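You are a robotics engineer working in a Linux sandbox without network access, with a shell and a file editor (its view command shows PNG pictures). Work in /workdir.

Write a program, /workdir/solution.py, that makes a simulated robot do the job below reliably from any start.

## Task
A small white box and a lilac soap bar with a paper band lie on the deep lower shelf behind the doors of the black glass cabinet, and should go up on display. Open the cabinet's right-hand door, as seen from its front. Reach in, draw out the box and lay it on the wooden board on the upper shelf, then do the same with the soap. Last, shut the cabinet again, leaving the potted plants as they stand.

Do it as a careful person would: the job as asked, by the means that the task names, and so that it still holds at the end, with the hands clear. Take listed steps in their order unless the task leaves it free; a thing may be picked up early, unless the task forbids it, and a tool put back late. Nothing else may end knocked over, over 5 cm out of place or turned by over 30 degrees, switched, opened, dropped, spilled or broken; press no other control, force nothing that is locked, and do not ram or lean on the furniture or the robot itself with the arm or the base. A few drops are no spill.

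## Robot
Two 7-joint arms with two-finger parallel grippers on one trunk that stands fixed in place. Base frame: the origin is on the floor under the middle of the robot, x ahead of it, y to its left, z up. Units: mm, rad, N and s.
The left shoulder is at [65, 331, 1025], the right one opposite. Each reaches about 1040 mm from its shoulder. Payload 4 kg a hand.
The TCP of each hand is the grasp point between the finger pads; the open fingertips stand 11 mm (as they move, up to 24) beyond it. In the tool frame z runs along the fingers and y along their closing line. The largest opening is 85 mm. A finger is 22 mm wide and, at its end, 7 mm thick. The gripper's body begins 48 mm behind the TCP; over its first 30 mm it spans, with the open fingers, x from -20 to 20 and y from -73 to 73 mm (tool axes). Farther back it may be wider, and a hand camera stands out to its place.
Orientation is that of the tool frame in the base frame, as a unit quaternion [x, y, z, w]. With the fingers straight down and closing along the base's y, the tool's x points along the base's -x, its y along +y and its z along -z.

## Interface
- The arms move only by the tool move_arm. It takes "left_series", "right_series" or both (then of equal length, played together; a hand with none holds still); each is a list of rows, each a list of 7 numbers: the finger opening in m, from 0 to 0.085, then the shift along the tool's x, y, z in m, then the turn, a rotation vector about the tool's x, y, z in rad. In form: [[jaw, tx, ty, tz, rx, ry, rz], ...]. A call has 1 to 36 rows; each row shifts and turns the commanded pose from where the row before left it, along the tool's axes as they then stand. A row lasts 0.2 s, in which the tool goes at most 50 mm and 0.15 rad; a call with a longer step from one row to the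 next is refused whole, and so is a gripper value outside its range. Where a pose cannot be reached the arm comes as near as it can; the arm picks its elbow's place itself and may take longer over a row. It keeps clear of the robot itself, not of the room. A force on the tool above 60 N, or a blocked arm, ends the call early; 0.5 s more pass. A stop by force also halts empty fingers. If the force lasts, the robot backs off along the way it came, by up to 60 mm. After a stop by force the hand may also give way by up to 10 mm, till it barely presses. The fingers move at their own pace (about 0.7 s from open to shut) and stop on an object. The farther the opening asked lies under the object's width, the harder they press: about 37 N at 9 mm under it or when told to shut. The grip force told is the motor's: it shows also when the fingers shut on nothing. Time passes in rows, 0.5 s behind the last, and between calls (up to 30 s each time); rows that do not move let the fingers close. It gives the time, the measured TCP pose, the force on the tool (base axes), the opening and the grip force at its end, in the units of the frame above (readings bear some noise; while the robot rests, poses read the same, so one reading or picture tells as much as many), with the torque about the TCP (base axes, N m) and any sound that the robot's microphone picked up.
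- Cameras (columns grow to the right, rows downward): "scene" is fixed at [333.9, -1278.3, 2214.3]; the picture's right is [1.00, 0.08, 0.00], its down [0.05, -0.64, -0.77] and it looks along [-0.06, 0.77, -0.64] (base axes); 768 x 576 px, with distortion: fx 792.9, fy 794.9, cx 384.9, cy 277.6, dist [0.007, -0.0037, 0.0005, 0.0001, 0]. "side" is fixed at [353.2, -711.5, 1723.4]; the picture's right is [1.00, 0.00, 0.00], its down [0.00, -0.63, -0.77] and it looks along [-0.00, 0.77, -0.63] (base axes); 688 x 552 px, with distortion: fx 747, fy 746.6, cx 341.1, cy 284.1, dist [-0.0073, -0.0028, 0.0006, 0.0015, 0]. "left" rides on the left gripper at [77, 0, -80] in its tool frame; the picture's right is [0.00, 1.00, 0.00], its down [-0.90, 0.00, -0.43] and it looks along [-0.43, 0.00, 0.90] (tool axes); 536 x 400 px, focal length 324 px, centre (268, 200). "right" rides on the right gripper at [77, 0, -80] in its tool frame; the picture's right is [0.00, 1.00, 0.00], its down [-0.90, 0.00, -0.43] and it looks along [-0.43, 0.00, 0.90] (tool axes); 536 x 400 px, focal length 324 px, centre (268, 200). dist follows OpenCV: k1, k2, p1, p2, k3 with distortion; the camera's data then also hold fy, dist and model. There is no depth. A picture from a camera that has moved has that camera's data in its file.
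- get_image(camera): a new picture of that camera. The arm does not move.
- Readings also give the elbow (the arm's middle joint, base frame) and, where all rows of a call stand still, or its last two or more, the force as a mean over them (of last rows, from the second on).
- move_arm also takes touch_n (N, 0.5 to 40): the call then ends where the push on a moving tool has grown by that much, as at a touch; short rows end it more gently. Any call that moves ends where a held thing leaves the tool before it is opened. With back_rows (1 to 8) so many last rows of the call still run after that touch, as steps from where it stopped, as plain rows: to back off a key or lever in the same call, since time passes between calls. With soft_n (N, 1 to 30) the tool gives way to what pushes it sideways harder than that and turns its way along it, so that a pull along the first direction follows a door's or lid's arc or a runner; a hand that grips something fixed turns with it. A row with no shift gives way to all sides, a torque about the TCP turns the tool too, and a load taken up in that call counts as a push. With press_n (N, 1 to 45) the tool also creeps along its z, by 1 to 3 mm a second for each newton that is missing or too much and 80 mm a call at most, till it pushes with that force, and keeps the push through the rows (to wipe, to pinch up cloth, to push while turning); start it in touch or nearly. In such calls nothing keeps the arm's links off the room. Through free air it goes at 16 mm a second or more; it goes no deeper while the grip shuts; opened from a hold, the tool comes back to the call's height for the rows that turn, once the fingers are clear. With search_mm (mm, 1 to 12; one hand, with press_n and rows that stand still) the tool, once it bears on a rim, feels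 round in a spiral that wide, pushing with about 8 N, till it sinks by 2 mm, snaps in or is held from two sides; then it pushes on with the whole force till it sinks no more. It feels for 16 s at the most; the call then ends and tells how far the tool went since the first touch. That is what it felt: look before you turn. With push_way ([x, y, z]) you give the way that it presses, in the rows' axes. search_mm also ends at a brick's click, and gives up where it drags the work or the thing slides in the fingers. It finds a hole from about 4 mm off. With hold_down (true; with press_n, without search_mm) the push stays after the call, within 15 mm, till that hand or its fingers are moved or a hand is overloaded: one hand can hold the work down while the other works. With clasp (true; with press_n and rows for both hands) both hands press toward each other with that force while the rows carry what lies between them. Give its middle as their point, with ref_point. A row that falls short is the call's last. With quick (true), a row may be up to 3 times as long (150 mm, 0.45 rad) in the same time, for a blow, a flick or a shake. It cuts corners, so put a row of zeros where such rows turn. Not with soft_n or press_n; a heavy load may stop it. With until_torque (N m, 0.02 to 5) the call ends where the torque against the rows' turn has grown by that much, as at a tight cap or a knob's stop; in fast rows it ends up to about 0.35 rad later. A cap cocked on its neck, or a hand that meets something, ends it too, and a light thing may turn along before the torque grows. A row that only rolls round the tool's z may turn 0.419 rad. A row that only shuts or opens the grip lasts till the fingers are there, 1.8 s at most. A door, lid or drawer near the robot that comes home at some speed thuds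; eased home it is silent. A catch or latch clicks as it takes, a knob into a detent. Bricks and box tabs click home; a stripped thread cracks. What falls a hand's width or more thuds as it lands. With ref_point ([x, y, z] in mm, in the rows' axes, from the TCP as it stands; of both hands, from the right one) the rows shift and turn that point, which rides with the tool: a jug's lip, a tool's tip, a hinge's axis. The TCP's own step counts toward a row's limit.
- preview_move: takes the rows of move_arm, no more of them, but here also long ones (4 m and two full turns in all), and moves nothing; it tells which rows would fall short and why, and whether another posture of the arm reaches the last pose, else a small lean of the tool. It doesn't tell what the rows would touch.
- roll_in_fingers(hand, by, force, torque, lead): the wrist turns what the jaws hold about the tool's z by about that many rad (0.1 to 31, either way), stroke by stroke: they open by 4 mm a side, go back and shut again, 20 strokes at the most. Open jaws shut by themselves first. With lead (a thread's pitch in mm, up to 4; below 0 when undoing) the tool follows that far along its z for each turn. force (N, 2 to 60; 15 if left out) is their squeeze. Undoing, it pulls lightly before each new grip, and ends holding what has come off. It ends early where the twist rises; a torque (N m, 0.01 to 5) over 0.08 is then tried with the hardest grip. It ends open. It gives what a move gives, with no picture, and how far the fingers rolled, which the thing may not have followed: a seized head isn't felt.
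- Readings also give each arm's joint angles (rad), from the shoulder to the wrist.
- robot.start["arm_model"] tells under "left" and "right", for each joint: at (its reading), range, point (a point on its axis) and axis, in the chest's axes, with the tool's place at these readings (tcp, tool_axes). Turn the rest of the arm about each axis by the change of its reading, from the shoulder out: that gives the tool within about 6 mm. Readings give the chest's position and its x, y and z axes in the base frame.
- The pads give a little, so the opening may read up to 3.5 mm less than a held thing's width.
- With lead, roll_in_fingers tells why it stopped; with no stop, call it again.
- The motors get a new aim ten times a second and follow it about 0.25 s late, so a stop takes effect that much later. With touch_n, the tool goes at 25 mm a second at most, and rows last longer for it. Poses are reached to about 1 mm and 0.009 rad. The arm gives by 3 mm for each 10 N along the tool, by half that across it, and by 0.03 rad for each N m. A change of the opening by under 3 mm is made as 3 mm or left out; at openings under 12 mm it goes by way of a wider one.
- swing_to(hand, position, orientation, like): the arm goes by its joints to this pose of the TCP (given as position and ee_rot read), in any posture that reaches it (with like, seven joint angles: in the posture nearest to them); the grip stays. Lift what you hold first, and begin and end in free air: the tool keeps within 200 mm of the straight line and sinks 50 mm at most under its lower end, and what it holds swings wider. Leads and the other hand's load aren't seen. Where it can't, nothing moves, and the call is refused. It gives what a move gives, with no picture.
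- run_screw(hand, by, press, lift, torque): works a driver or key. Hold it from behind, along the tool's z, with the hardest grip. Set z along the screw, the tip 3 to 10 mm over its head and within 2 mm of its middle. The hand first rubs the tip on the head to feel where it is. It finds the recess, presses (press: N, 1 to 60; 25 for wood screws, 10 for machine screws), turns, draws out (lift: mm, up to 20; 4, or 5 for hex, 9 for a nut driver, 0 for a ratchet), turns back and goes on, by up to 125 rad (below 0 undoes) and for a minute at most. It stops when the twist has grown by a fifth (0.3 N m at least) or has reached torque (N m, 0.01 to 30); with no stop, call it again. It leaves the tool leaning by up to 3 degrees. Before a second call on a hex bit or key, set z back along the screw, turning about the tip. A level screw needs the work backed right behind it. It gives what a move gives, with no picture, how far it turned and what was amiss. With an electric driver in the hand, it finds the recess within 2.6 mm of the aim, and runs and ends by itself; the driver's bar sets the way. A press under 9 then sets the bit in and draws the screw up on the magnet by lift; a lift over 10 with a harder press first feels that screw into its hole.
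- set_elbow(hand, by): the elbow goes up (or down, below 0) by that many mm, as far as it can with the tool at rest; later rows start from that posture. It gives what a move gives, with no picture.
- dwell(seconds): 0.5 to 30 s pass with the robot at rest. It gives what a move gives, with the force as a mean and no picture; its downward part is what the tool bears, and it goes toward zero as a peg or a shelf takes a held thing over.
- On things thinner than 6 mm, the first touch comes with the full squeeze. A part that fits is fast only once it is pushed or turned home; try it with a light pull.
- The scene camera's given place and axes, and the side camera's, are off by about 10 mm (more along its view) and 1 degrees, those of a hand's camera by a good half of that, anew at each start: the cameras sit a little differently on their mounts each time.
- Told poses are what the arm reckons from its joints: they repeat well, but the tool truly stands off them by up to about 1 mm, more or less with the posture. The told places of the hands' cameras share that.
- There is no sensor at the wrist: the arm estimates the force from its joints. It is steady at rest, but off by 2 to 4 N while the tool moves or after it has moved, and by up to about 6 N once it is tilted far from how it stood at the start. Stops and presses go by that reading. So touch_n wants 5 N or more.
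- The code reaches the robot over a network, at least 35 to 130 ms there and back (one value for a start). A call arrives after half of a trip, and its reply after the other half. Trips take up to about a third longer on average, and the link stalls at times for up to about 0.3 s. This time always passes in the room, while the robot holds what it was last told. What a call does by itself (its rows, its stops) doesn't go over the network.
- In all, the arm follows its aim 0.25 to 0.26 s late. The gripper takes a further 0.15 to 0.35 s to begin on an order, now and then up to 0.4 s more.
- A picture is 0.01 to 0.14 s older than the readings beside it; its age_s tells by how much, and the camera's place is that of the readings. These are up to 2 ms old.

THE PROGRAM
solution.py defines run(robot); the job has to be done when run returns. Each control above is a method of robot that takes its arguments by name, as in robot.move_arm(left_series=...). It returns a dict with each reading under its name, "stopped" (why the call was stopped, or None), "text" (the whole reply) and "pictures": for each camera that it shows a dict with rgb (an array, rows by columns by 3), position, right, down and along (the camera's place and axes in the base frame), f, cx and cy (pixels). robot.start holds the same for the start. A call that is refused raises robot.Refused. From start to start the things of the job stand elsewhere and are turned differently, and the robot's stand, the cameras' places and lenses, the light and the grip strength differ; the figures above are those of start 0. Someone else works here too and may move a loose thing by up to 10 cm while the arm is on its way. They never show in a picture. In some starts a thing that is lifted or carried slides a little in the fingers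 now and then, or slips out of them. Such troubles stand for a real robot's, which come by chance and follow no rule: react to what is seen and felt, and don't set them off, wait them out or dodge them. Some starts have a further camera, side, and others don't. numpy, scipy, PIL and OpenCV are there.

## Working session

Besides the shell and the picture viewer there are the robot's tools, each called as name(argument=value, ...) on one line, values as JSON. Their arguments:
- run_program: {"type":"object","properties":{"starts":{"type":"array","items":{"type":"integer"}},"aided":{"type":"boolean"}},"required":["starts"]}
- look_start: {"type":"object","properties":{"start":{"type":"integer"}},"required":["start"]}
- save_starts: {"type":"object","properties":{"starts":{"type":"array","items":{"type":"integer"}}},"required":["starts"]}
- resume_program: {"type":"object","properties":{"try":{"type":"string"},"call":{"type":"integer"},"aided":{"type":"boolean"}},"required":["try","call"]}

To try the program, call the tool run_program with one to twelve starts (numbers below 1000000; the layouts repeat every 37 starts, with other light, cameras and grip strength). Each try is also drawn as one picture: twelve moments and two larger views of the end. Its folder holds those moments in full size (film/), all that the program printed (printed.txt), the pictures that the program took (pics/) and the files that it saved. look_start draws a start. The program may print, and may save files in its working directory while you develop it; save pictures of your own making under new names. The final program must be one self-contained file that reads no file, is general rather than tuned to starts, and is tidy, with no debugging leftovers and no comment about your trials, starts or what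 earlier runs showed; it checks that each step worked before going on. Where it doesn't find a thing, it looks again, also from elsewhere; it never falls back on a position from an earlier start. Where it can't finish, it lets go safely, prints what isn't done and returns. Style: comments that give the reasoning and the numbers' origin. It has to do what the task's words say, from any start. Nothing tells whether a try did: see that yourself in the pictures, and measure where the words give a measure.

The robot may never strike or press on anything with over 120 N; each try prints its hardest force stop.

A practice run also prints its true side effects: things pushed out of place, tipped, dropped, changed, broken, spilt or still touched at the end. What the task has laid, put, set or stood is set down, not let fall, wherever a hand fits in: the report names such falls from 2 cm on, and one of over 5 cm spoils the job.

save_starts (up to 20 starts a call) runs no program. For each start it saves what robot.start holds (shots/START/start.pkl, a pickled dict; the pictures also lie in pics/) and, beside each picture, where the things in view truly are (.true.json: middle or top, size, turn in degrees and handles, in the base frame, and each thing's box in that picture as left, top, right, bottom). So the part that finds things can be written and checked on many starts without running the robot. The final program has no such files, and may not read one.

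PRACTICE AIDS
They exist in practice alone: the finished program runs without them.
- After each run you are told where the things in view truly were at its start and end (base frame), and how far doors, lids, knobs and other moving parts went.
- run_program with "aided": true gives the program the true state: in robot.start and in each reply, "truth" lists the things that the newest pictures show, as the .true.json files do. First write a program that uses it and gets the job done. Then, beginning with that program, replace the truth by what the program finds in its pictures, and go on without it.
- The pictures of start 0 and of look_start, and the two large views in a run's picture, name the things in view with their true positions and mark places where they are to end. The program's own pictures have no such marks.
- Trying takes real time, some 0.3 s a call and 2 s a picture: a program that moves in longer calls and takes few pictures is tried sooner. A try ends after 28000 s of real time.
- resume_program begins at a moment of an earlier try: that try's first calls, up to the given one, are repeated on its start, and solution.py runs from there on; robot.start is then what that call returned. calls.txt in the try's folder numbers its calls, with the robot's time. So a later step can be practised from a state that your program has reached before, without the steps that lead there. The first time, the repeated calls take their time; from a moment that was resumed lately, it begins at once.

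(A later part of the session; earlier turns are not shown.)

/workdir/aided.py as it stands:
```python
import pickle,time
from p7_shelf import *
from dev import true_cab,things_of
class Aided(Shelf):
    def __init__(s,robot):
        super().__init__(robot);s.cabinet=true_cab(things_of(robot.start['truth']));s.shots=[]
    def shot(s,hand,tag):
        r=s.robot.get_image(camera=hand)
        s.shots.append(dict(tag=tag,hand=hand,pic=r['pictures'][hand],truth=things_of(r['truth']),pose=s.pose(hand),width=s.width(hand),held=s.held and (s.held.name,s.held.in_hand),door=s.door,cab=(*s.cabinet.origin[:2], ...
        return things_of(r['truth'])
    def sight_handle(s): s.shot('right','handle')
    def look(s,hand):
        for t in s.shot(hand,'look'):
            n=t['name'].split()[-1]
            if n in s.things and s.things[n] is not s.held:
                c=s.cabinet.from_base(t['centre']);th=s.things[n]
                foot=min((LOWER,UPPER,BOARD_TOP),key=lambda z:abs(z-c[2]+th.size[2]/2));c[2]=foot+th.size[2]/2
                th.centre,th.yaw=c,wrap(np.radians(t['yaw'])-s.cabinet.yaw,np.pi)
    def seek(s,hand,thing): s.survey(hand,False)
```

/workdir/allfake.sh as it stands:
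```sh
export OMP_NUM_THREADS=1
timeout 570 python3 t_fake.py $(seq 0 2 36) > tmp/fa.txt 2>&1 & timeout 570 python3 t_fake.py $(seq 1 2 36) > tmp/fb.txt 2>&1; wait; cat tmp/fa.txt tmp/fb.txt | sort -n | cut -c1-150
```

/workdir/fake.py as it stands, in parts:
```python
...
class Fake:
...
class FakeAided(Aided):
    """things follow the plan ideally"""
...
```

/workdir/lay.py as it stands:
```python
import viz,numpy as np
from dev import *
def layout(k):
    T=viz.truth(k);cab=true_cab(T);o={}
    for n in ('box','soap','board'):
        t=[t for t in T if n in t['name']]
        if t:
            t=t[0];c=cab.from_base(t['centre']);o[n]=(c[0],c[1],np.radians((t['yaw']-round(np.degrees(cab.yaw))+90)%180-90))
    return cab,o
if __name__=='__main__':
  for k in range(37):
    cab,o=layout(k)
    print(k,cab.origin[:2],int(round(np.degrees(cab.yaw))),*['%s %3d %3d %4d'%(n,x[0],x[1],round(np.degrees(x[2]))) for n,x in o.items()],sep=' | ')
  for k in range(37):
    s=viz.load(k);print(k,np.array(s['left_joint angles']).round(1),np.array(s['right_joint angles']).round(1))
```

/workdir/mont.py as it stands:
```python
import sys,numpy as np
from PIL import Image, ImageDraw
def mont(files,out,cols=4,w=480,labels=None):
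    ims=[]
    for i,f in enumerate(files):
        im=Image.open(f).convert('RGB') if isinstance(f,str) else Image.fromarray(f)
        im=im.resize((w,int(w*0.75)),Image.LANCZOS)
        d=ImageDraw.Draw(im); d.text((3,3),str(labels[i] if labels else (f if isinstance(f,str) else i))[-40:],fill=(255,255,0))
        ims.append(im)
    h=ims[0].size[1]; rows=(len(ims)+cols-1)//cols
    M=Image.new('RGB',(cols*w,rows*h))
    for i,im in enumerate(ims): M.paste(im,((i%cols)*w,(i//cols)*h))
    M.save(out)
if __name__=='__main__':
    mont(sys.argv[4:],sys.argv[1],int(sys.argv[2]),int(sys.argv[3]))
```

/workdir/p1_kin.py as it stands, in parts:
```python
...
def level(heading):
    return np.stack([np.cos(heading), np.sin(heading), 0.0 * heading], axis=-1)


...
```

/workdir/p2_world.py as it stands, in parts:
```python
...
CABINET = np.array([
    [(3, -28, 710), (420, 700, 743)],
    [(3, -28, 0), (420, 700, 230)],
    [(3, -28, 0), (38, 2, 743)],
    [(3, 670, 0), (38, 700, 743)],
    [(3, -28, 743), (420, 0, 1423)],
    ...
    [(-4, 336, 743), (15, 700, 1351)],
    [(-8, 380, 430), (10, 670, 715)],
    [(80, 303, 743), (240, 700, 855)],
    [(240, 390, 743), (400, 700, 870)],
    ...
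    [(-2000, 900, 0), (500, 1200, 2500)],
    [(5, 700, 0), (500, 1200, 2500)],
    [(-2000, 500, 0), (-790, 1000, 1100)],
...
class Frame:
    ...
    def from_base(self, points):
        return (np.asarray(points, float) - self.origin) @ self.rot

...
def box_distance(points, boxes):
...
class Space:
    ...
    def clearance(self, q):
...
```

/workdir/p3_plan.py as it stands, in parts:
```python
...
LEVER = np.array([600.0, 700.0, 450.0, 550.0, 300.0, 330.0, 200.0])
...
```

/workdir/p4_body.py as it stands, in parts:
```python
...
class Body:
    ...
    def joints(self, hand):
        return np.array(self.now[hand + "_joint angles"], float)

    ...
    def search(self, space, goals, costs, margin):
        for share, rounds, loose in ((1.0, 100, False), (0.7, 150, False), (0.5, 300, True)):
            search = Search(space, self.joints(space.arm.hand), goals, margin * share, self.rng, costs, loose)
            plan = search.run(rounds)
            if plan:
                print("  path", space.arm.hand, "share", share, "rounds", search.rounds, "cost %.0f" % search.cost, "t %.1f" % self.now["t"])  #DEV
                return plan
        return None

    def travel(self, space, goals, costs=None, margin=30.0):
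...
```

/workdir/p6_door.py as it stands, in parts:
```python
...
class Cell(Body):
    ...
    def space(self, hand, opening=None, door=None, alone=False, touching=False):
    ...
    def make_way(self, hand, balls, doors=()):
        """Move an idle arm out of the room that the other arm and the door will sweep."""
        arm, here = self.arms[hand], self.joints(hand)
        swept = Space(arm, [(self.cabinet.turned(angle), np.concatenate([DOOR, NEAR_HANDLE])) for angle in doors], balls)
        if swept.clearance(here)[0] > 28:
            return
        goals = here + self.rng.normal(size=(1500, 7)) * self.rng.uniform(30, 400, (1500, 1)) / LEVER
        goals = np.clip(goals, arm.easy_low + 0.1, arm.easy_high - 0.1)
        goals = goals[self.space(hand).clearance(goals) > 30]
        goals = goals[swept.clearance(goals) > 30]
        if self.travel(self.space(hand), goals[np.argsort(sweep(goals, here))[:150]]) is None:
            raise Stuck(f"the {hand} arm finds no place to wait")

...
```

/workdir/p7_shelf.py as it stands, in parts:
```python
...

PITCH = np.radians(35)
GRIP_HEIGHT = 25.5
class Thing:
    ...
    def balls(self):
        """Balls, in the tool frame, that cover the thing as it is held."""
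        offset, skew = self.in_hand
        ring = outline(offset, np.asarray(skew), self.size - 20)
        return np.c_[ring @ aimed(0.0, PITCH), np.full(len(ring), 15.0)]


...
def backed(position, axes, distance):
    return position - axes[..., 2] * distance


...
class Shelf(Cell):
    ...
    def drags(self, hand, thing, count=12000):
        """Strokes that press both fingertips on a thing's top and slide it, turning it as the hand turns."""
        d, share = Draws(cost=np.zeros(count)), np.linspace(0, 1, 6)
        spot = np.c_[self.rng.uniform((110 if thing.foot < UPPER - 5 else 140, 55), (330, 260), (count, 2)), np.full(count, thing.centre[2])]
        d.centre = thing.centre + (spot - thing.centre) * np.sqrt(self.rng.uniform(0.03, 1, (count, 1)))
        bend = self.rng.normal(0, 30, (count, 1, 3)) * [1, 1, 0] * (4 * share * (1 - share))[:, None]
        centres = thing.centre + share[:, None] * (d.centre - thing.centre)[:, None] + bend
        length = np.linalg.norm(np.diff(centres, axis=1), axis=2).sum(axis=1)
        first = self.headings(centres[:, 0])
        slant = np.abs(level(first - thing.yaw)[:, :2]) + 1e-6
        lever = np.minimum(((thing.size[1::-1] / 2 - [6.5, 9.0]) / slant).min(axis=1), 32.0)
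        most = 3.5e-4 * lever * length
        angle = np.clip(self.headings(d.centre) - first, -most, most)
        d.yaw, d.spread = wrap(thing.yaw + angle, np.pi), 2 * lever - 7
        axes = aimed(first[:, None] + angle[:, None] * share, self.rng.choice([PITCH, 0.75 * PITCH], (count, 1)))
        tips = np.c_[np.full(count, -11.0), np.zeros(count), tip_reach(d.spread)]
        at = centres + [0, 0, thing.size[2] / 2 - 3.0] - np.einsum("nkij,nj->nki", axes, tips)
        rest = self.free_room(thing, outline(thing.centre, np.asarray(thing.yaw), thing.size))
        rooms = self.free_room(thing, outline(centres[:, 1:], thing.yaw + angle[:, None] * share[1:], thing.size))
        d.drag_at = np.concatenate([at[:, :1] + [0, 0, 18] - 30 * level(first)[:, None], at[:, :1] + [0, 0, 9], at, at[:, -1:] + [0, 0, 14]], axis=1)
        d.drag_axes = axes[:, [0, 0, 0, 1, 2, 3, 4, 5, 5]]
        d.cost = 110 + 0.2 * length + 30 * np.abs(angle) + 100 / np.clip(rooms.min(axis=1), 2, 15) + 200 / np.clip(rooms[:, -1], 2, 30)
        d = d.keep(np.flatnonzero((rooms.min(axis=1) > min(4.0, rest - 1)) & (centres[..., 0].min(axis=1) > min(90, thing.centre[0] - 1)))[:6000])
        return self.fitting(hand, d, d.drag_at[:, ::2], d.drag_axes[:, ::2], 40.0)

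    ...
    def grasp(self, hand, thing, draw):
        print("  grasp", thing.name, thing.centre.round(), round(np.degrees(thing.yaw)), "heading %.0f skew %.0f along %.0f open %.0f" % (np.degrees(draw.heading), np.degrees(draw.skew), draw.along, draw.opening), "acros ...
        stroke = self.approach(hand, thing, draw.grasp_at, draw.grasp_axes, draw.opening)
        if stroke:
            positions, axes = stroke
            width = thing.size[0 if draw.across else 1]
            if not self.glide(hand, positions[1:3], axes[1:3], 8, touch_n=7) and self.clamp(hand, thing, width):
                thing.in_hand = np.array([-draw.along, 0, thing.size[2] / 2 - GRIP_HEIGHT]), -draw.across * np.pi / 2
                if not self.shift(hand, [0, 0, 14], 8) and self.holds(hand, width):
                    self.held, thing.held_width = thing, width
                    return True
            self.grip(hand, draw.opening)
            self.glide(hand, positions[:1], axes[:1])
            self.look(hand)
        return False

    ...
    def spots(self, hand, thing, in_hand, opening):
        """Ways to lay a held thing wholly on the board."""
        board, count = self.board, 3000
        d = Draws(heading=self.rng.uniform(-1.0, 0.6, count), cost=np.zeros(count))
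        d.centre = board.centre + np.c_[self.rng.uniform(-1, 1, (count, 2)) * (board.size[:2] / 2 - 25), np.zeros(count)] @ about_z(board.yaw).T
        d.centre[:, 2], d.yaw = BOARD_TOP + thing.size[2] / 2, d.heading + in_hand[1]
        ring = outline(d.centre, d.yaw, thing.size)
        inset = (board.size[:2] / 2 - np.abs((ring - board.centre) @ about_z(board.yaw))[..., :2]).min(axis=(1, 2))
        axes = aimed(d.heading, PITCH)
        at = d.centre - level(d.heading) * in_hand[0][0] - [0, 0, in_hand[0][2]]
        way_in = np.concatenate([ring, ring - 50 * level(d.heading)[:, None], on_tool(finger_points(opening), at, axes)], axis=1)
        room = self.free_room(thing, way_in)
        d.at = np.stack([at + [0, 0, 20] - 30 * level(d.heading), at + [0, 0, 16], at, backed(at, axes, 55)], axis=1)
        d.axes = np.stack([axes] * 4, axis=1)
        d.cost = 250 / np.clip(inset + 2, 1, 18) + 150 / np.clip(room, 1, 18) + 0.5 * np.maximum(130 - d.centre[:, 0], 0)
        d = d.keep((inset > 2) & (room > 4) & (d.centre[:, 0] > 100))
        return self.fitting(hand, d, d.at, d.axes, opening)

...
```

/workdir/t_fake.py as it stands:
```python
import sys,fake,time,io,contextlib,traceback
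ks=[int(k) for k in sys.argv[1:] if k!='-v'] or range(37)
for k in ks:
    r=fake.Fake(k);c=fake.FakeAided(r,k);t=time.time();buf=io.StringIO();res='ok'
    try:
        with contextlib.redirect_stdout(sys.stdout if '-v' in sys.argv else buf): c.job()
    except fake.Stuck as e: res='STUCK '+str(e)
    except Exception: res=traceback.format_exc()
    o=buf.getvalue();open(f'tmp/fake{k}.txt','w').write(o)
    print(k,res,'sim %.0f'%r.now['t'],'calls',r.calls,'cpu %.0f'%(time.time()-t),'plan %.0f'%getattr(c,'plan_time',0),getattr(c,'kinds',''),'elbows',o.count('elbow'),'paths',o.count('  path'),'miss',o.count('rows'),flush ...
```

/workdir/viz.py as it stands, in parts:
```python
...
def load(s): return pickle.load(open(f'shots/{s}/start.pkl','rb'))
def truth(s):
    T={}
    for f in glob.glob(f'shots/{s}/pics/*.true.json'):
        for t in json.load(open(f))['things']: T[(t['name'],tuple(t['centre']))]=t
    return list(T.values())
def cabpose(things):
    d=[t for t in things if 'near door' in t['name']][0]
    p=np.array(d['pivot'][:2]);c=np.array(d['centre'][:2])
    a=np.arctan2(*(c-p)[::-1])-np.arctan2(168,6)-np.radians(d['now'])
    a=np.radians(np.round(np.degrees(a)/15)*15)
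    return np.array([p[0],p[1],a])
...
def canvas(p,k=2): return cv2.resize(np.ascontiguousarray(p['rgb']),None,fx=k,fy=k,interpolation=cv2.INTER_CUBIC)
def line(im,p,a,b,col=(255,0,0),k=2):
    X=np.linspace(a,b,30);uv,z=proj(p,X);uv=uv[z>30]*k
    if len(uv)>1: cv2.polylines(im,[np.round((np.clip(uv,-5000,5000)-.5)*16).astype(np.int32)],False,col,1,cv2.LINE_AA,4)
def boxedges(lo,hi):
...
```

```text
 sim 104 calls 42 cpu 10 plan 1 ddg elbows 3 paths 8 miss 1
 sim 45 calls 19 cpu 3 plan 0 g elbows 0 paths 3 miss 0
 sim 51 calls 23 cpu 7 plan 1 dg elbows 0 paths 5 miss 1
 sim 52 calls 23 cpu 4 plan 0 g elbows 1 paths 3 miss 0
 sim 53 calls 24 cpu 3 plan 1 dg elbows 0 paths 4 miss 0
 sim 53 calls 24 cpu 4 plan 0 g elbows 2 paths 4 miss 1
 sim 54 calls 22 cpu 4 plan 0 g elbows 1 paths 4 miss 0
 sim 56 calls 23 cpu 5 plan 0 g elbows 1 paths 5 miss 0
 sim 56 calls 24 cpu 4 plan 0 g elbows 2 paths 4 miss 0
 sim 57 calls 23 cpu 3 plan 1 dg elbows 0 paths 4 miss 0
 sim 58 calls 22 cpu 7 plan 0 g elbows 1 paths 4 miss 0
 sim 59 calls 24 cpu 4 plan 0 g elbows 1 paths 5 miss 0
 sim 60 calls 26 cpu 4 plan 1 dg elbows 0 paths 4 miss 0
 sim 61 calls 26 cpu 8 plan 0 g elbows 0 paths 4 miss 0
 sim 63 calls 25 cpu 5 plan 0 g elbows 0 paths 4 miss 0
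 sim 64 calls 25 cpu 5 plan 0 g elbows 1 paths 3 miss 0
 sim 66 calls 26 cpu 4 plan 0 dg elbows 1 paths 5 miss 0
 sim 67 calls 32 cpu 6 plan 1 dg elbows 1 paths 5 miss 0
 sim 69 calls 25 cpu 6 plan 0 g elbows 0 paths 5 miss 0
 sim 71 calls 28 cpu 11 plan 1 dg elbows 1 paths 5 miss 0
 sim 73 calls 30 cpu 5 plan 1 dg elbows 2 paths 4 miss 0
 sim 74 calls 28 cpu 4 plan 1 dg elbows 0 paths 5 miss 0
 sim 77 calls 31 cpu 19 plan 0 g elbows 1 paths 5 miss 1
 sim 79 calls 27 cpu 4 plan 1 dg elbows 0 paths 6 miss 0
 sim 80 calls 35 cpu 7 plan 1 dg elbows 4 paths 6 miss 1
 sim 82 calls 37 cpu 5 plan 1 dddg elbows 0 paths 6 miss 0
 sim 84 calls 33 cpu 6 plan 1 dg elbows 0 paths 6 miss 1
 sim 85 calls 32 cpu 6 plan 1 dg elbows 2 paths 6 miss 0
 sim 85 calls 34 cpu 5 plan 1 ddg elbows 0 paths 6 miss 0
 sim 88 calls 32 cpu 6 plan 1 dg elbows 1 paths 6 miss 0
 sim 89 calls 36 cpu 6 plan 1 ddg elbows 2 paths 6 miss 0
 sim 93 calls 35 cpu 5 plan 1 dg elbows 2 paths 6 miss 0
 sim 95 calls 35 cpu 5 plan 1 ddg elbows 1 paths 6 miss 1
 sim 96 calls 34 cpu 7 plan 1 ddg elbows 0 paths 5 miss 0
 sim 96 calls 35 cpu 7 plan 1 dg elbows 3 paths 6 miss 0
0 Traceback (most recent call last):
TypeError: The numpy boolean negative, the `-` operator, is not supported, use the `~` operator or the logical_not function instead.
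TypeError: The numpy boolean negative, the `-` operator, is not supported, use the `~` operator or the logical_not function instead.
TypeError: The numpy boolean negative, the `-` operator, is not supported, use the `~` operator or the logical_not function instead.
TypeError: The numpy boolean negative, the `-` operator, is not supported, use the `~` operator or the logical_not function instead.
TypeError: The numpy boolean negative, the `-` operator, is not supported, use the `~` operator or the logical_not function instead.
TypeError: The numpy boolean negative, the `-` operator, is not supported, use the `~` operator or the logical_not function instead.
TypeError: The numpy boolean negative, the `-` operator, is not supported, use the `~` operator or the logical_not function instead.
TypeError: The numpy boolean negative, the `-` operator, is not supported, use the `~` operator or the logical_not function instead.
TypeError: The numpy boolean negative, the `-` operator, is not supported, use the `~` operator or the logical_not function instead.
TypeError: The numpy boolean negative, the `-` operator, is not supported, use the `~` operator or the logical_not function instead.
TypeError: The numpy boolean negative, the `-` operator, is not supported, use the `~` operator or the logical_not function instead.
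TypeError: The numpy boolean negative, the `-` operator, is not supported, use the `~` operator or the logical_not function instead.
TypeError: The numpy boolean negative, the `-` operator, is not supported, use the `~` operator or the logical_not function instead.
TypeError: The numpy boolean negative, the `-` operator, is not supported, use the `~` operator or the logical_not function instead.
TypeError: The numpy boolean negative, the `-` operator, is not supported, use the `~` operator or the logical_not function instead.
TypeError: The numpy boolean negative, the `-` operator, is not supported, use the `~` operator or the logical_not function instead.
TypeError: The numpy boolean negative, the `-` operator, is not supported, use the `~` operator or the logical_not function instead.
TypeError: The numpy boolean negative, the `-` operator, is not supported, use the `~` operator or the logical_not function instead.
TypeError: The numpy boolean negative, the `-` operator, is not supported, use the `~` operator or the logical_not function instead.
TypeError: The numpy boolean negative, the `-` operator, is not supported, use the `~` operator or the logical_not function instead.
TypeError: The numpy boolean negative, the `-` operator, is not supported, use the `~` operator or the logical_not function instead.
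TypeError: The numpy boolean negative, the `-` operator, is not supported, use the `~` operator or the logical_not function instead.
TypeError: The numpy boolean negative, the `-` operator, is not supported, use the `~` operator or the logical_not function instead.
TypeError: The numpy boolean negative, the `-` operator, is not supported, use the `~` operator or the logical_not function instead.
TypeError: The numpy boolean negative, the `-` operator, is not supported, use the `~` operator or the logical_not function instead.
TypeError: The numpy boolean negative, the `-` operator, is not supported, use the `~` operator or the logical_not function instead.
TypeError: The numpy boolean negative, the `-` operator, is not supported, use the `~` operator or the logical_not function instead.
TypeError: The numpy boolean negative, the `-` operator, is not supported, use the `~` operator or the logical_not function instead.
TypeError: The numpy boolean negative, the `-` operator, is not supported, use the `~` operator or the logical_not function instead.
TypeError: The numpy boolean negative, the `-` operator, is not supported, use the `~` operator or the logical_not function instead.
TypeError: The numpy boolean negative, the `-` operator, is not supported, use the `~` operator or the logical_not function instead.
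TypeError: The numpy boolean negative, the `-` operator, is not supported, use the `~` operator or the logical_not function instead.
TypeError: The numpy boolean negative, the `-` operator, is not supported, use the `~` operator or the logical_not function instead.
TypeError: The numpy boolean negative, the `-` operator, is not supported, use the `~` operator or the logical_not function instead.
TypeError: The numpy boolean negative, the `-` operator, is not supported, use the `~` operator or the logical_not function instead.
1 Traceback (most recent call last):
2 Traceback (most recent call last):
3 Traceback (most recent call last):
4 Traceback (most recent call last):
5 Traceback (most recent call last):
6 Traceback (most recent call last):
7 Traceback (most recent call last):
8 Traceback (most recent call last):
9 STUCK the left arm finds no place to wait sim 0 calls 0 cpu 2 plan 0  elbows 0 paths 1 miss 0
10 Traceback (most recent call last):
11 Traceback (most recent call last):
12 Traceback (most recent call last):
13 Traceback (most recent call last):
14 Traceback (most recent call last):
15 Traceback (most recent call last):
16 Traceback (most recent call last):
17 Traceback (most recent call last):
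18 Traceback (most recent call last):
19 STUCK the left arm finds no place to wait sim 0 calls 0 cpu 2 plan 0  elbows 0 paths 1 miss 0
20 Traceback (most recent call last):
21 Traceback (most recent call last):
22 Traceback (most recent call last):
23 Traceback (most recent call last):
24 Traceback (most recent call last):
25 Traceback (most recent call last):
26 Traceback (most recent call last):
27 Traceback (most recent call last):
28 Traceback (most recent call last):
29 Traceback (most recent call last):
30 Traceback (most recent call last):
31 Traceback (most recent call last):
32 Traceback (most recent call last):
33 Traceback (most recent call last):
34 Traceback (most recent call last):
35 Traceback (most recent call last):
36 Traceback (most recent call last):
```

```bash
cd /workdir && sed -i 's/-draw.across \* np.pi \/ 2/draw.across * np.pi \/ 2/' p7_shelf.py && sed -i "s/except Exception: res=traceback.format_exc()/except Exception: res=' | '.join(l.strip() for l in traceback.format_exc().split('\\\\n')[-5:] if l.strip(' ^~'))[-200:]/" t_fake.py && sed -i 's/cut -c1-150/cut -c1-250/' allfake.sh && bash allfake.sh | head -40
```

```text
0 ok sim 148 calls 64 cpu 16 plan 1 dgg elbows 3 paths 8 miss 0
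1 ok sim 126 calls 58 cpu 10 plan 1 dgg elbows 1 paths 8 miss 1
2 ok sim 130 calls 58 cpu 13 plan 0 gg elbows 3 paths 9 miss 0
3 ok sim 118 calls 57 cpu 6 plan 0 gg elbows 2 paths 6 miss 0
4 ok sim 160 calls 71 cpu 19 plan 1 dgg elbows 2 paths 9 miss 1
5 ok sim 163 calls 66 cpu 9 plan 1 ddgg elbows 0 paths 7 miss 0
6 ok sim 153 calls 67 cpu 19 plan 1 dgg elbows 4 paths 9 miss 1
7 ok sim 175 calls 68 cpu 8 plan 1 dgdg elbows 1 paths 11 miss 0
8 ok sim 176 calls 75 cpu 12 plan 2 ddgdg elbows 2 paths 9 miss 0
9 STUCK the left arm finds no place to wait sim 0 calls 0 cpu 2 plan 0  elbows 0 paths 1 miss 0
10 ok sim 179 calls 76 cpu 17 plan 1 gdg elbows 2 paths 9 miss 1
11 ok sim 156 calls 66 cpu 8 plan 1 ddgg elbows 1 paths 8 miss 1
12 ok sim 139 calls 65 cpu 7 plan 1 dgdg elbows 0 paths 6 miss 0
13 STUCK no place on the board for the soap sim 142 calls 57 cpu 16 plan 2 ddgg elbows 2 paths 9 miss 0
14 ok sim 176 calls 77 cpu 11 plan 2 dgdg elbows 5 paths 11 miss 0
15 ok sim 206 calls 93 cpu 47 plan 0 gg elbows 7 paths 11 miss 1
16 STUCK no place on the board for the soap sim 131 calls 51 cpu 10 plan 0 gg elbows 6 paths 7 miss 0
17 ok sim 116 calls 57 cpu 6 plan 2 gdg elbows 1 paths 5 miss 0
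18 ok sim 140 calls 60 cpu 8 plan 0 gg elbows 2 paths 6 miss 0
19 STUCK the left arm finds no place to wait sim 0 calls 0 cpu 1 plan 0  elbows 0 paths 1 miss 0
20 ok sim 155 calls 73 cpu 9 plan 2 dddgg elbows 2 paths 8 miss 0
21 ok sim 125 calls 57 cpu 8 plan 1 dgg elbows 1 paths 6 miss 0
22 ok sim 126 calls 60 cpu 6 plan 1 gdg elbows 1 paths 8 miss 0
23 STUCK no place on the board for the soap sim 100 calls 43 cpu 9 plan 0 gg elbows 3 paths 6 miss 0
24 ok sim 156 calls 67 cpu 10 plan 1 dgg elbows 3 paths 10 miss 0
25 ok sim 132 calls 61 cpu 7 plan 1 dgg elbows 3 paths 7 miss 0
26 ok sim 154 calls 66 cpu 8 plan 1 dgg elbows 2 paths 9 miss 0
27 ok sim 124 calls 59 cpu 7 plan 1 dgg elbows 1 paths 6 miss 0
28 ok sim 150 calls 69 cpu 12 plan 2 dgdg elbows 3 paths 6 miss 0
29 ok sim 150 calls 68 cpu 10 plan 3 dgdg elbows 2 paths 8 miss 0
30 ok sim 130 calls 58 cpu 11 plan 0 gg elbows 3 paths 7 miss 0
31 ok sim 161 calls 69 cpu 10 plan 1 gdg elbows 1 paths 8 miss 0
32 ok sim 133 calls 57 cpu 10 plan 0 gg elbows 0 paths 7 miss 0
33 ok sim 158 calls 67 cpu 10 plan 1 dgg elbows 3 paths 8 miss 0
34 ok sim 232 calls 97 cpu 51 plan 1 ddgg elbows 9 paths 14 miss 1
35 STUCK the handle was missed sim 149 calls 60 cpu 34 plan 1 dgg elbows 2 paths 10 miss 1
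36 ok sim 157 calls 69 cpu 26 plan 2 gdg elbows 3 paths 9 miss 1
```

```bash
cd /workdir && export OMP_NUM_THREADS=1 && python3 - <<'E'
s=open('p7_shelf.py').read()
s=s.replace("PITCH = np.radians(35)","PITCH = np.radians(32)").replace("[PITCH, 0.75 * PITCH]","[PITCH, 0.8 * PITCH]")
s=s.replace("[at + [0, 0, 20] - 30 * level(d.heading), at + [0, 0, 16], at, backed(at, axes, 55)]","[at + [0, 0, 18] - 30 * level(d.heading), at + [0, 0, 16], at, at + [0, 0, 18] - 55 * level(d.heading)]")
open('p7_shelf.py','w').write(s)
E
for k in 13 16 23; do python3 t_fake.py -v $k | grep -v "^door\|elbow " | tail -7; done
cat > tmp/d3.py <<'E'
import sys;sys.path.insert(0,'/workdir')
from fake import *
for k in (9,19,14,20,26,28,6,36,34,2,24):
    r=Fake(k);c=FakeAided(r,k)
    for h in c.arms:
        at,rad=c.balls(h);at=at[5:];rad=rad[5:]
        for name,f,B in (('cab',c.cabinet,np.concatenate([CABINET,FAR_HANDLE,DOOR,NEAR_HANDLE])),('room',c.cabinet,ROOM),('trunk',Frame(0,0,0),TRUNK)):
            for j,b in enumerate(B):
                d=box_distance(f.from_base(at),b[None])-rad
                if d.min()<15: print(k,h,name,j,b.ravel(),'d %.0f'%d.min(),'ball',d.argmin()+5,f.from_base(at)[d.argmin()].round(),rad[d.argmin()])
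        print(k,h,'clear %.0f'%c.space(h).clearance(c.joints(h))[0])
E
python3 tmp/d3.py
```

```text
  path left share 1.0 rounds 27 cost 881 t 113.7
picked soap 125.27999999999999
  lay at [ 191.  172. 1076.] 89.0 cost 38.0
  down [0. 0. 0.] [ 183.187  172.241 1086.999]
laid soap [ 191.33   171.784 1076.   ] 88.74530606928465 137.88
  path left share 1.0 rounds 65 cost 852 t 137.9
13 ok sim 158 calls 68 cpu 11 plan 2 dgdg elbows 0 paths 0 miss 0
picked soap 126.40000000000003
  path left share 1.0 rounds 21 cost 1916 t 126.4
  lay at [ 242.   61. 1076.] -38.0 cost 43.0
  down [0. 0. 0.] [ 236.394   65.428 1087.043]
laid soap [ 241.589   61.288 1076.   ] -37.85702704414788 146.84000000000003
  path left share 1.0 rounds 26 cost 1322 t 146.8
16 ok sim 170 calls 63 cpu 18 plan 0 gg elbows 0 paths 0 miss 0
  path left share 1.0 rounds 30 cost 2692 t 89.2
picked soap 113.44000000000001
  lay at [ 240.  180. 1076.] 93.0 cost 38.0
  down [0. 0. 0.] [ 229.459  179.592 1087.119]
laid soap [ 240.333  179.91  1076.   ] 93.34685049974325 126.84
  path left share 1.0 rounds 40 cost 1474 t 126.8
23 ok sim 149 calls 62 cpu 12 plan 0 gg elbows 0 paths 0 miss 0
9 left cab 10 [ -8. 380. 430.  10. 670. 715.] d -25 ball 54 [ -3. 396. 480.] 20.0
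9 left trunk 0 [ -92. -452.  685.  172.  452.  741.] d -2 ball 9 [210. 282. 718.] 40.0
9 left clear -25
9 right clear 74
19 left cab 10 [ -8. 380. 430.  10. 670. 715.] d -25 ball 54 [ -3. 398. 480.] 20.0
19 left trunk 0 [ -92. -452.  685.  172.  452.  741.] d -3 ball 9 [209. 283. 718.] 40.0
19 left clear -25
19 right clear 79
14 left cab 0 [  3. -28. 710. 420. 700. 743.] d -5 ball 22 [-31. 272. 700.] 40.0
14 left cab 16 [  -4.    0.  743.   15.  336. 1351.] d 10 ball 21 [-53. 272. 727.] 42.0
14 left clear -5
14 right clear 70
20 left cab 10 [ -8. 380. 430.  10. 670. 715.] d -25 ball 25 [-17. 362. 596.] 45.0
20 left clear -25
20 right clear 82
26 left cab 10 [ -8. 380. 430.  10. 670. 715.] d -25 ball 29 [-25. 376. 519.] 42.0
26 left clear -25
26 right clear 88
28 left cab 9 [  -4.  336.  743.   15.  700. 1351.] d 14 ball 8 [-57. 300. 850.] 50.0
28 left cab 10 [ -8. 380. 430.  10. 670. 715.] d -25 ball 29 [-24. 376. 519.] 42.0
28 left cab 16 [  -4.    0.  743.   15.  336. 1351.] d 3 ball 8 [-57. 300. 850.] 50.0
28 left clear -25
28 right clear 86
6 left room 1 [   5.  700.    0.  500. 1200. 2500.] d -17 ball 35 [  -4.  751. 1225.] 26.0
6 left clear -17
6 right clear 44
36 left room 1 [   5.  700.    0.  500. 1200. 2500.] d -16 ball 35 [  -5.  752. 1314.] 26.0
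36 left clear -16
36 right clear 42
34 left clear 31
34 right clear 130
2 left clear 32
2 right clear 87
24 left cab 15 [ -36.  342.  995.    0.  354. 1121.] d 13 ball 49 [ -46.  371. 1123.] 6.0
24 left clear 13
24 right clear 108
```

```bash
cd /workdir && ls shots/9/pics shots/20/pics && python3 mont.py tmp/o.png 3 520 shots/9/pics/000_scene.png shots/9/pics/000_left.png shots/9/pics/000_right.png shots/20/pics/000_scene.png shots/20/pics/000_left.png shots/20/pics/000_right.png shots/6/pics/000_scene.png shots/6/pics/000_left.png shots/6/pics/000_right.png
```

```text
shots/20/pics:
000_left.json
000_left.png
000_left.true.json
000_right.json
000_right.png
000_right.true.json
000_scene.json
000_scene.png
000_scene.true.json
000_side.json
000_side.png
000_side.true.json

shots/9/pics:
000_left.json
000_left.png
000_left.true.json
000_right.json
000_right.png
000_right.true.json
000_scene.json
000_scene.png
000_scene.true.json
000_side.json
000_side.png
000_side.true.json
```

View /workdir/tmp/o.png

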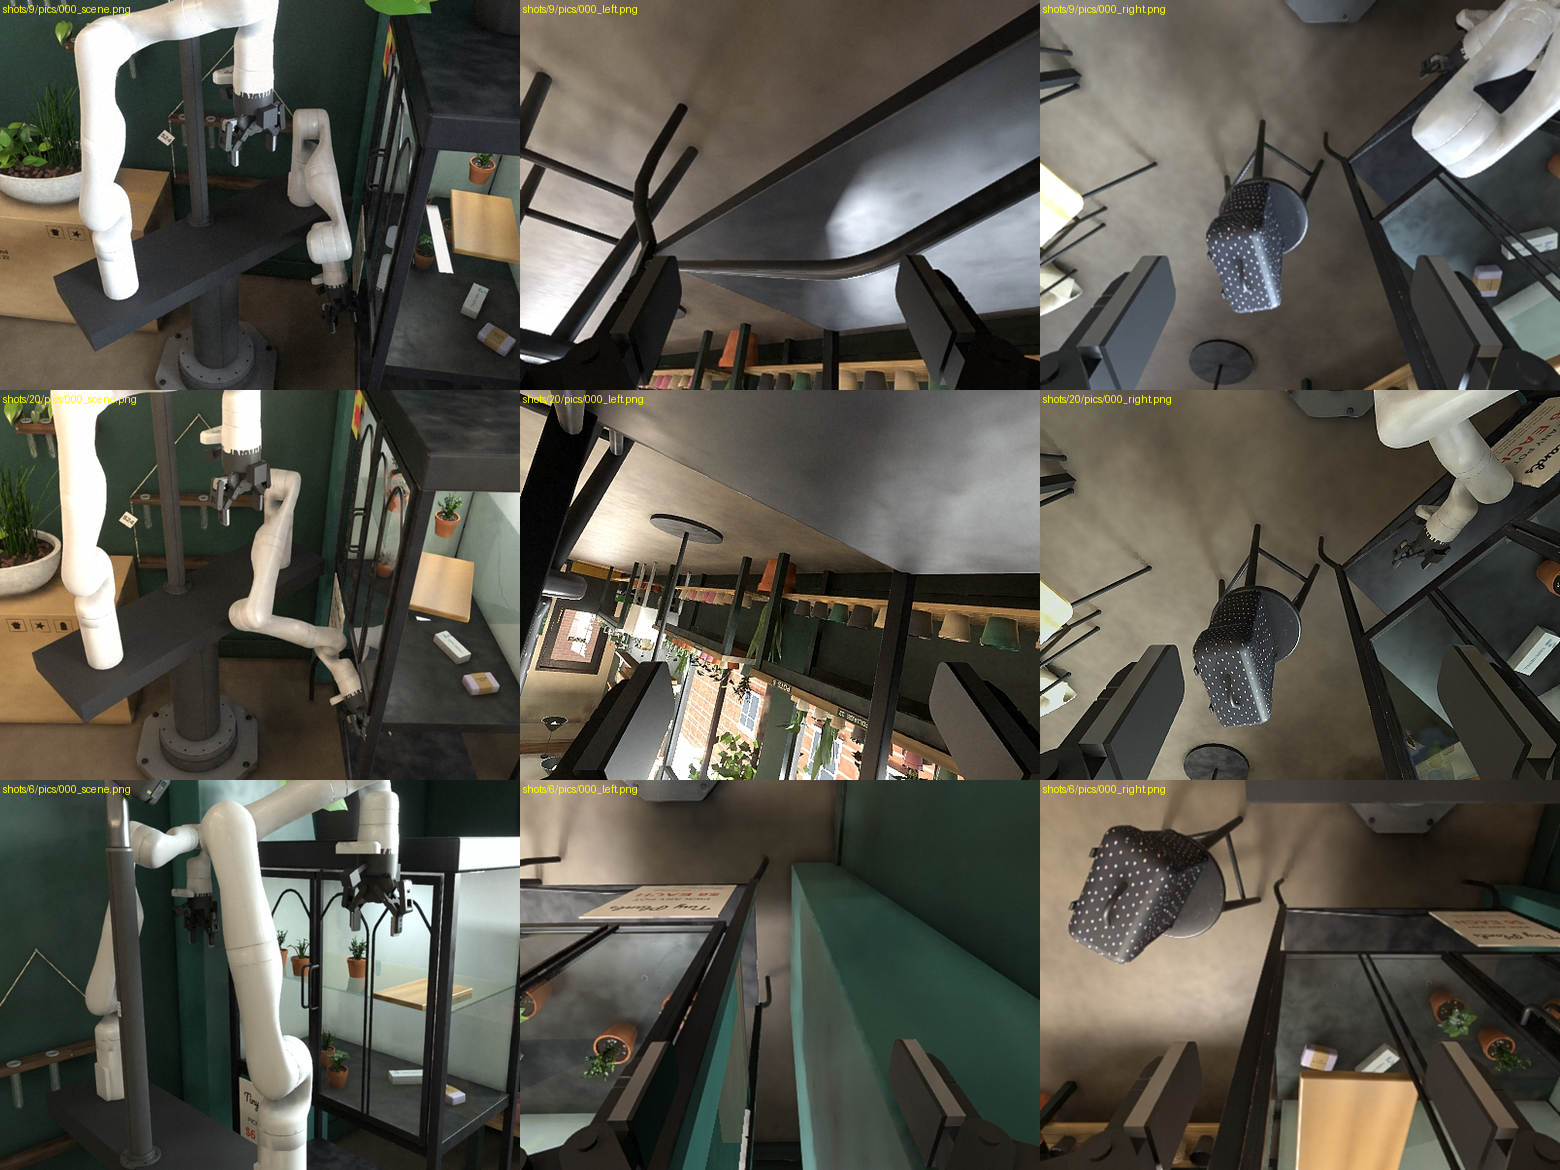

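```bash
cd /workdir && cat > tmp/v6.py <<'E'
import sys;sys.path.insert(0,'/workdir')
import pickle,viz,cv2,numpy as np
from PIL import Image
from p2_world import *
ims=[]
for k,cam in ((6,'left'),(6,'right'),(20,'right'),(5,'left')):
    s=viz.load(k);p=s['pictures'][cam];p={k:(np.array(v) if isinstance(v,list) else v) for k,v in p.items()}
    cab=viz.cabpose(viz.truth(k));im=viz.canvas(p,1.5);im=(255*(im/255.)**.7).astype(np.uint8)
    for B,col in ((CABINET[10],(255,0,0)),(np.array([(5,700,0),(500,1200,1000)]),(255,255,0)),(CABINET[0],(0,255,255)),(CABINET[1],(0,255,0))):
        for a,b in viz.boxedges(*B): viz.line(im,p,viz.c2b(cab,a),viz.c2b(cab,b),col,1.5)
    ims.append(im)
Image.fromarray(np.vstack([np.hstack(ims[:2]),np.hstack(ims[2:])])).save('tmp/o.png')
E
python3 tmp/v6.py
```

```text
(no output)
```

View /workdir/tmp/o.png

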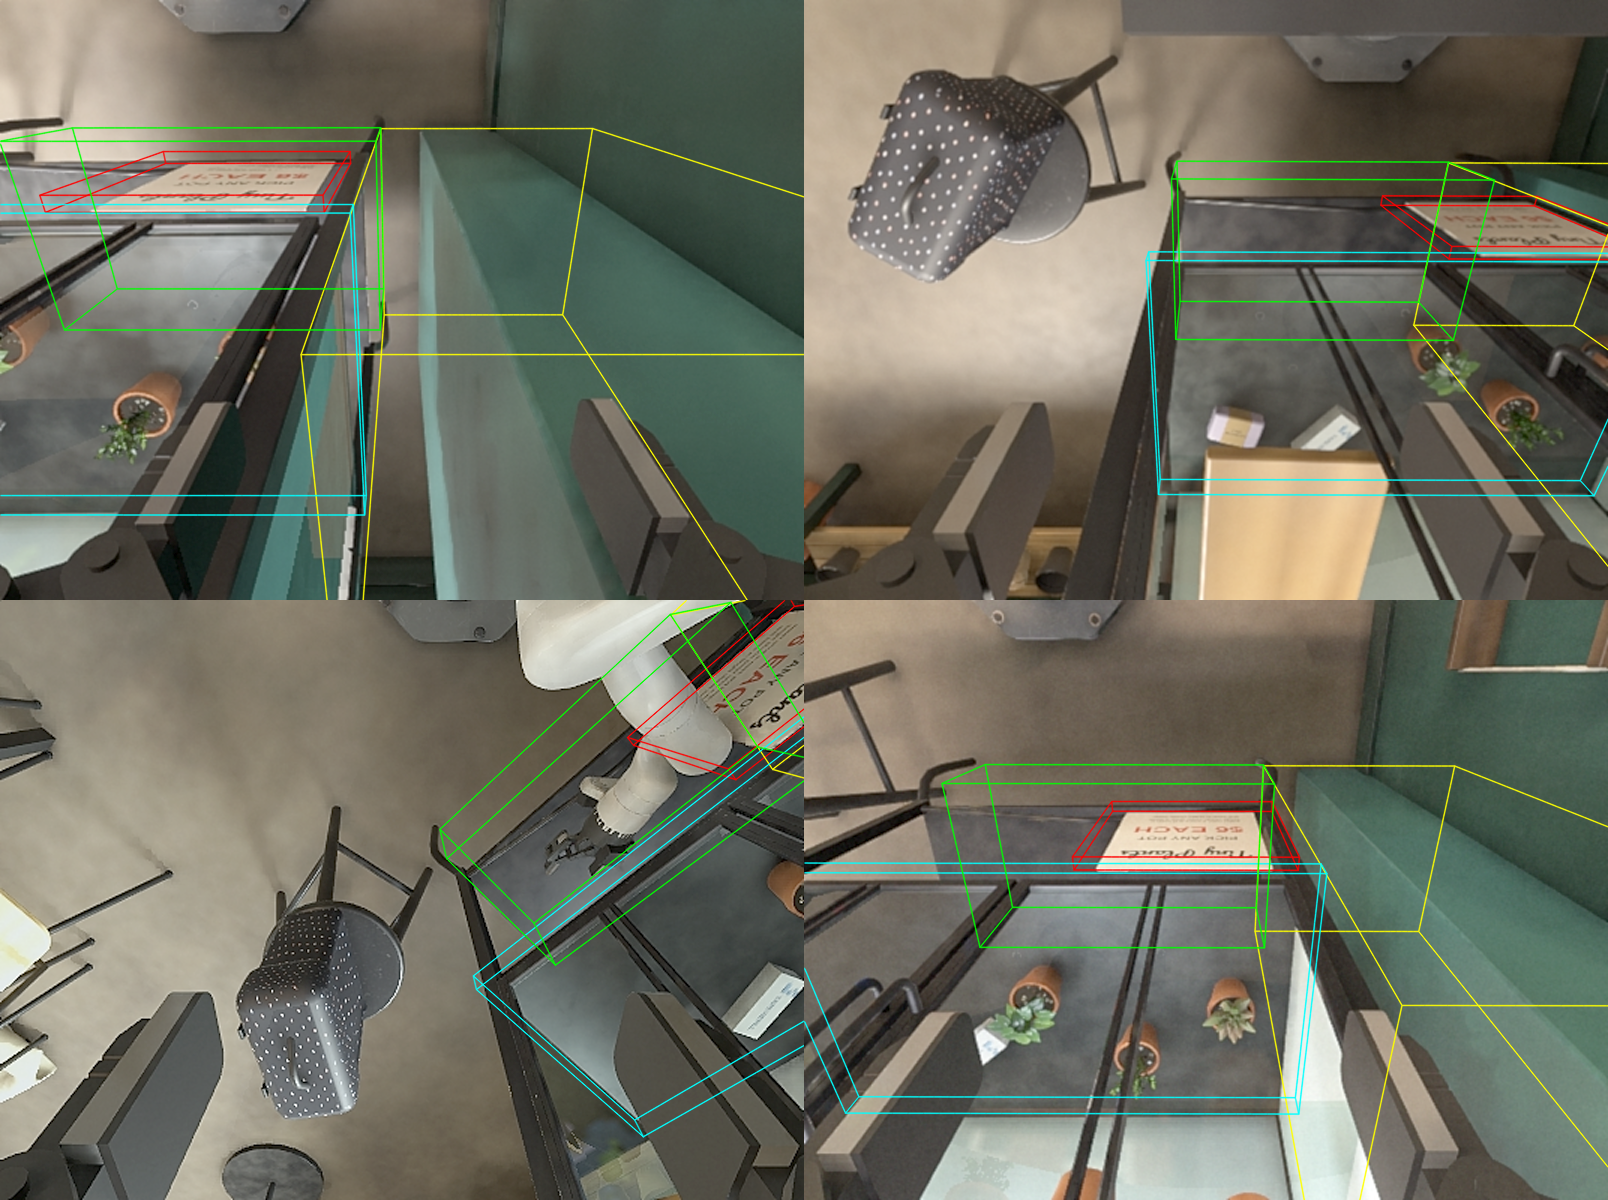

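```bash
cd /workdir && export OMP_NUM_THREADS=1 && python3 - <<'E'
s=open('p2_world.py').read()
s=s.replace("    [(-8, 380, 430), (10, 670, 715)],\n","    [(0, 420, 470), (10, 645, 715)],\n    [(3, 672, 743), (420, 700, 1423)],\n").replace("[(5, 700, 0), (500, 1200, 2500)]","[(10, 785, 0), (500, 1200, 2500)]")
open('p2_world.py','w').write(s)
s=open('p6_door.py').read()
s=s.replace("        goals = goals[swept.clearance(goals) > 30]\n","        goals = goals[swept.clearance(goals) > 30]\n        print('make way', len(goals))  #DEV\n")
open('p6_door.py','w').write(s)
E
for k in 9 19; do python3 t_fake.py -v $k | head -8; done; python3 t_fake.py -v 35 | tail -12
```

```text
coverage {'left': np.int64(175), 'right': np.int64(70)}
  path right share 1.0 rounds 4 cost 1471 t 0.0
make way 0
9 STUCK the left arm finds no place to wait sim 0 calls 0 cpu 2 plan 0  elbows 0 paths 0 miss 0
coverage {'left': np.int64(174), 'right': np.int64(79)}
  path right share 1.0 rounds 3 cost 1251 t 0.0
make way 0
19 STUCK the left arm finds no place to wait sim 0 calls 0 cpu 2 plan 0  elbows 0 paths 0 miss 0
  down [0. 0. 0.] [ 248.055   77.829 1086.73 ]
laid box [ 256.564   74.572 1076.   ] -23.11304440528322 109.6
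  path right share 0.7 rounds 95 cost 1914 t 109.6
  plans [51]
  grasp soap [299.  98. 756.] -4 heading -4 skew -0 along -10 open 81 
picked soap 128.8
  path right share 1.0 rounds 25 cost 1386 t 135.2
   elbow -51 miss 13
  lay at [ 282.  174. 1076.] -7.0 cost 38.0
  down [0. 0. 0.] [ 271.441  175.247 1086.72 ]
laid soap [ 281.591  174.384 1076.   ] -6.967882794870583 147.24
35 STUCK the handle was missed sim 147 calls 62 cpu 37 plan 1 dgg elbows 0 paths 0 miss 0
```

```bash
cd /workdir && export OMP_NUM_THREADS=1 && python3 - <<'E'
s=open('p6_door.py').read()
s=s.replace("""        goals = here + self.rng.normal(size=(1500, 7)) * self.rng.uniform(30, 400, (1500, 1)) / LEVER
        goals = np.clip(goals, arm.easy_low + 0.1, arm.easy_high - 0.1)
""","""        anywhere = self.rng.uniform(arm.easy_low, arm.easy_high, (4000, 7))
        goals = np.clip(here + (anywhere - here) * self.rng.random((4000, 1)), arm.easy_low + 0.1, arm.easy_high - 0.1)
""")
open('p6_door.py','w').write(s)
s=open('p4_body.py').read()
s=s.replace("""                return plan
        return None""","""                return plan
            print("  no path", space.arm.hand, "share", share, "goals", len(goals), "ends", search.ends_room[:6].round())  #DEV
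        return None""")
open('p4_body.py','w').write(s)
E
for k in 9 19; do python3 t_fake.py -v $k | grep "path\|make\|sim"; done;for k in 35 34 15; do python3 t_fake.py -v $k | grep "path\|make\|sim\|pick\|laid\|way"; done
```

```text
  path right share 1.0 rounds 4 cost 1471 t 0.0
make way 18
  path left share 1.0 rounds 8 cost 1506 t 0.0
  path left share 1.0 rounds 15 cost 1865 t 31.6
  path left share 1.0 rounds 17 cost 818 t 45.2
  path left share 1.0 rounds 1 cost 832 t 65.8
  path left share 1.0 rounds 43 cost 1828 t 86.6
  path left share 1.0 rounds 24 cost 1855 t 95.8
make way 54
  path left share 1.0 rounds 44 cost 1740 t 122.4
9 ok sim 145 calls 63 cpu 8 plan 1 dgg elbows 0 paths 0 miss 0
  path right share 1.0 rounds 3 cost 1251 t 0.0
make way 21
  path left share 1.0 rounds 21 cost 2109 t 0.0
  path left share 1.0 rounds 14 cost 1736 t 30.6
  path left share 1.0 rounds 5 cost 837 t 41.4
  path left share 1.0 rounds 10 cost 919 t 76.2
make way 49
  path left share 1.0 rounds 13 cost 881 t 111.6
19 ok sim 132 calls 63 cpu 8 plan 2 dgdg elbows 0 paths 0 miss 0
  path right share 1.0 rounds 4 cost 2076 t 0.0
make way 193
  path left share 1.0 rounds 0 cost 246 t 0.0
way 100.0 [ 0.96  -1.    -0.491]
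  path right share 1.0 rounds 40 cost 2512 t 35.4
  path right share 1.0 rounds 19 cost 1001 t 48.0
  path right share 1.0 rounds 25 cost 1422 t 52.6
  path right share 1.0 rounds 38 cost 1688 t 65.6
picked box 79.4
laid box [ 269.621  177.837 1076.   ] -4.022480262631639 92.79999999999998
  no path right share 1.0 goals 776 ends [ 8. 42. 42. 42. 42. 42.]
  path right share 0.7 rounds 59 cost 2364 t 92.8
picked soap 113.39999999999999
laid soap [ 265.358   79.01  1076.   ] -31.875536310815722 127.19999999999999
  path right share 1.0 rounds 74 cost 4836 t 127.2
  path right share 1.0 rounds 1 cost 698 t 142.3
35 ok sim 168 calls 75 cpu 16 plan 1 dgg elbows 0 paths 0 miss 0
  path right share 1.0 rounds 28 cost 2769 t 0.0
make way 50
  path left share 1.0 rounds 7 cost 558 t 0.0
way 84.99999999999999 [ 0.96  -1.    -0.702]
  path right share 1.0 rounds 27 cost 2285 t 36.0
  no path right share 1.0 goals 615 ends [12. 45. 45. 45. 45. 45.]
  path right share 0.7 rounds 45 cost 2811 t 49.8
  path right share 1.0 rounds 23 cost 1584 t 64.4
  path right share 1.0 rounds 1 cost 260 t 86.3
  path right share 1.0 rounds 22 cost 1357 t 96.3
picked box 106.79999999999998
laid box [ 300.662  164.815 1076.   ] -14.780484161416695 121.19999999999997
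  no path right share 1.0 goals 583 ends [ 7. 13. 43. 43. 43. 43.]
  no path right share 0.7 goals 583 ends [ 7. 13. 43. 43. 43. 43.]
  path right share 0.5 rounds 116 cost 5274 t 121.2
  no path right share 1.0 goals 22 ends [26. 16. 16. 16. 16. 16.]
  path right share 0.7 rounds 49 cost 1777 t 148.0
picked soap 161.75999999999996
  path right share 1.0 rounds 2 cost 845 t 161.8
laid soap [ 187.55   159.617 1076.   ] -17.01640373689103 176.15999999999994
  path right share 1.0 rounds 47 cost 3780 t 176.2
34 ok sim 220 calls 91 cpu 27 plan 2 ddgg elbows 0 paths 0 miss 0
  path right share 1.0 rounds 2 cost 1421 t 0.0
make way 199
  path left share 1.0 rounds 3 cost 433 t 0.0
way 100.0 [ 0.96  -1.    -0.491]
  path right share 1.0 rounds 58 cost 2442 t 34.2
  path right share 1.0 rounds 7 cost 1196 t 48.2
  path right share 1.0 rounds 55 cost 1672 t 56.0
picked box 71.6
  path right share 1.0 rounds 69 cost 1898 t 77.0
laid box [ 186.261  191.879 1076.   ] 10.67387331960723 92.8
  path right share 1.0 rounds 23 cost 1593 t 92.8
picked soap 107.80000000000001
  path right share 1.0 rounds 19 cost 1393 t 107.8
  path right share 1.0 rounds 1 cost 711 t 120.4
laid soap [ 265.097  110.12  1076.   ] -6.4759916157470006 129.20000000000002
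  no path right share 1.0 goals 1 ends [ 8. 30.]
  path right share 0.7 rounds 104 cost 5132 t 129.2
  path right share 1.0 rounds 29 cost 1722 t 147.7
15 ok sim 179 calls 69 cpu 22 plan 0 gg elbows 0 paths 0 miss 0
```

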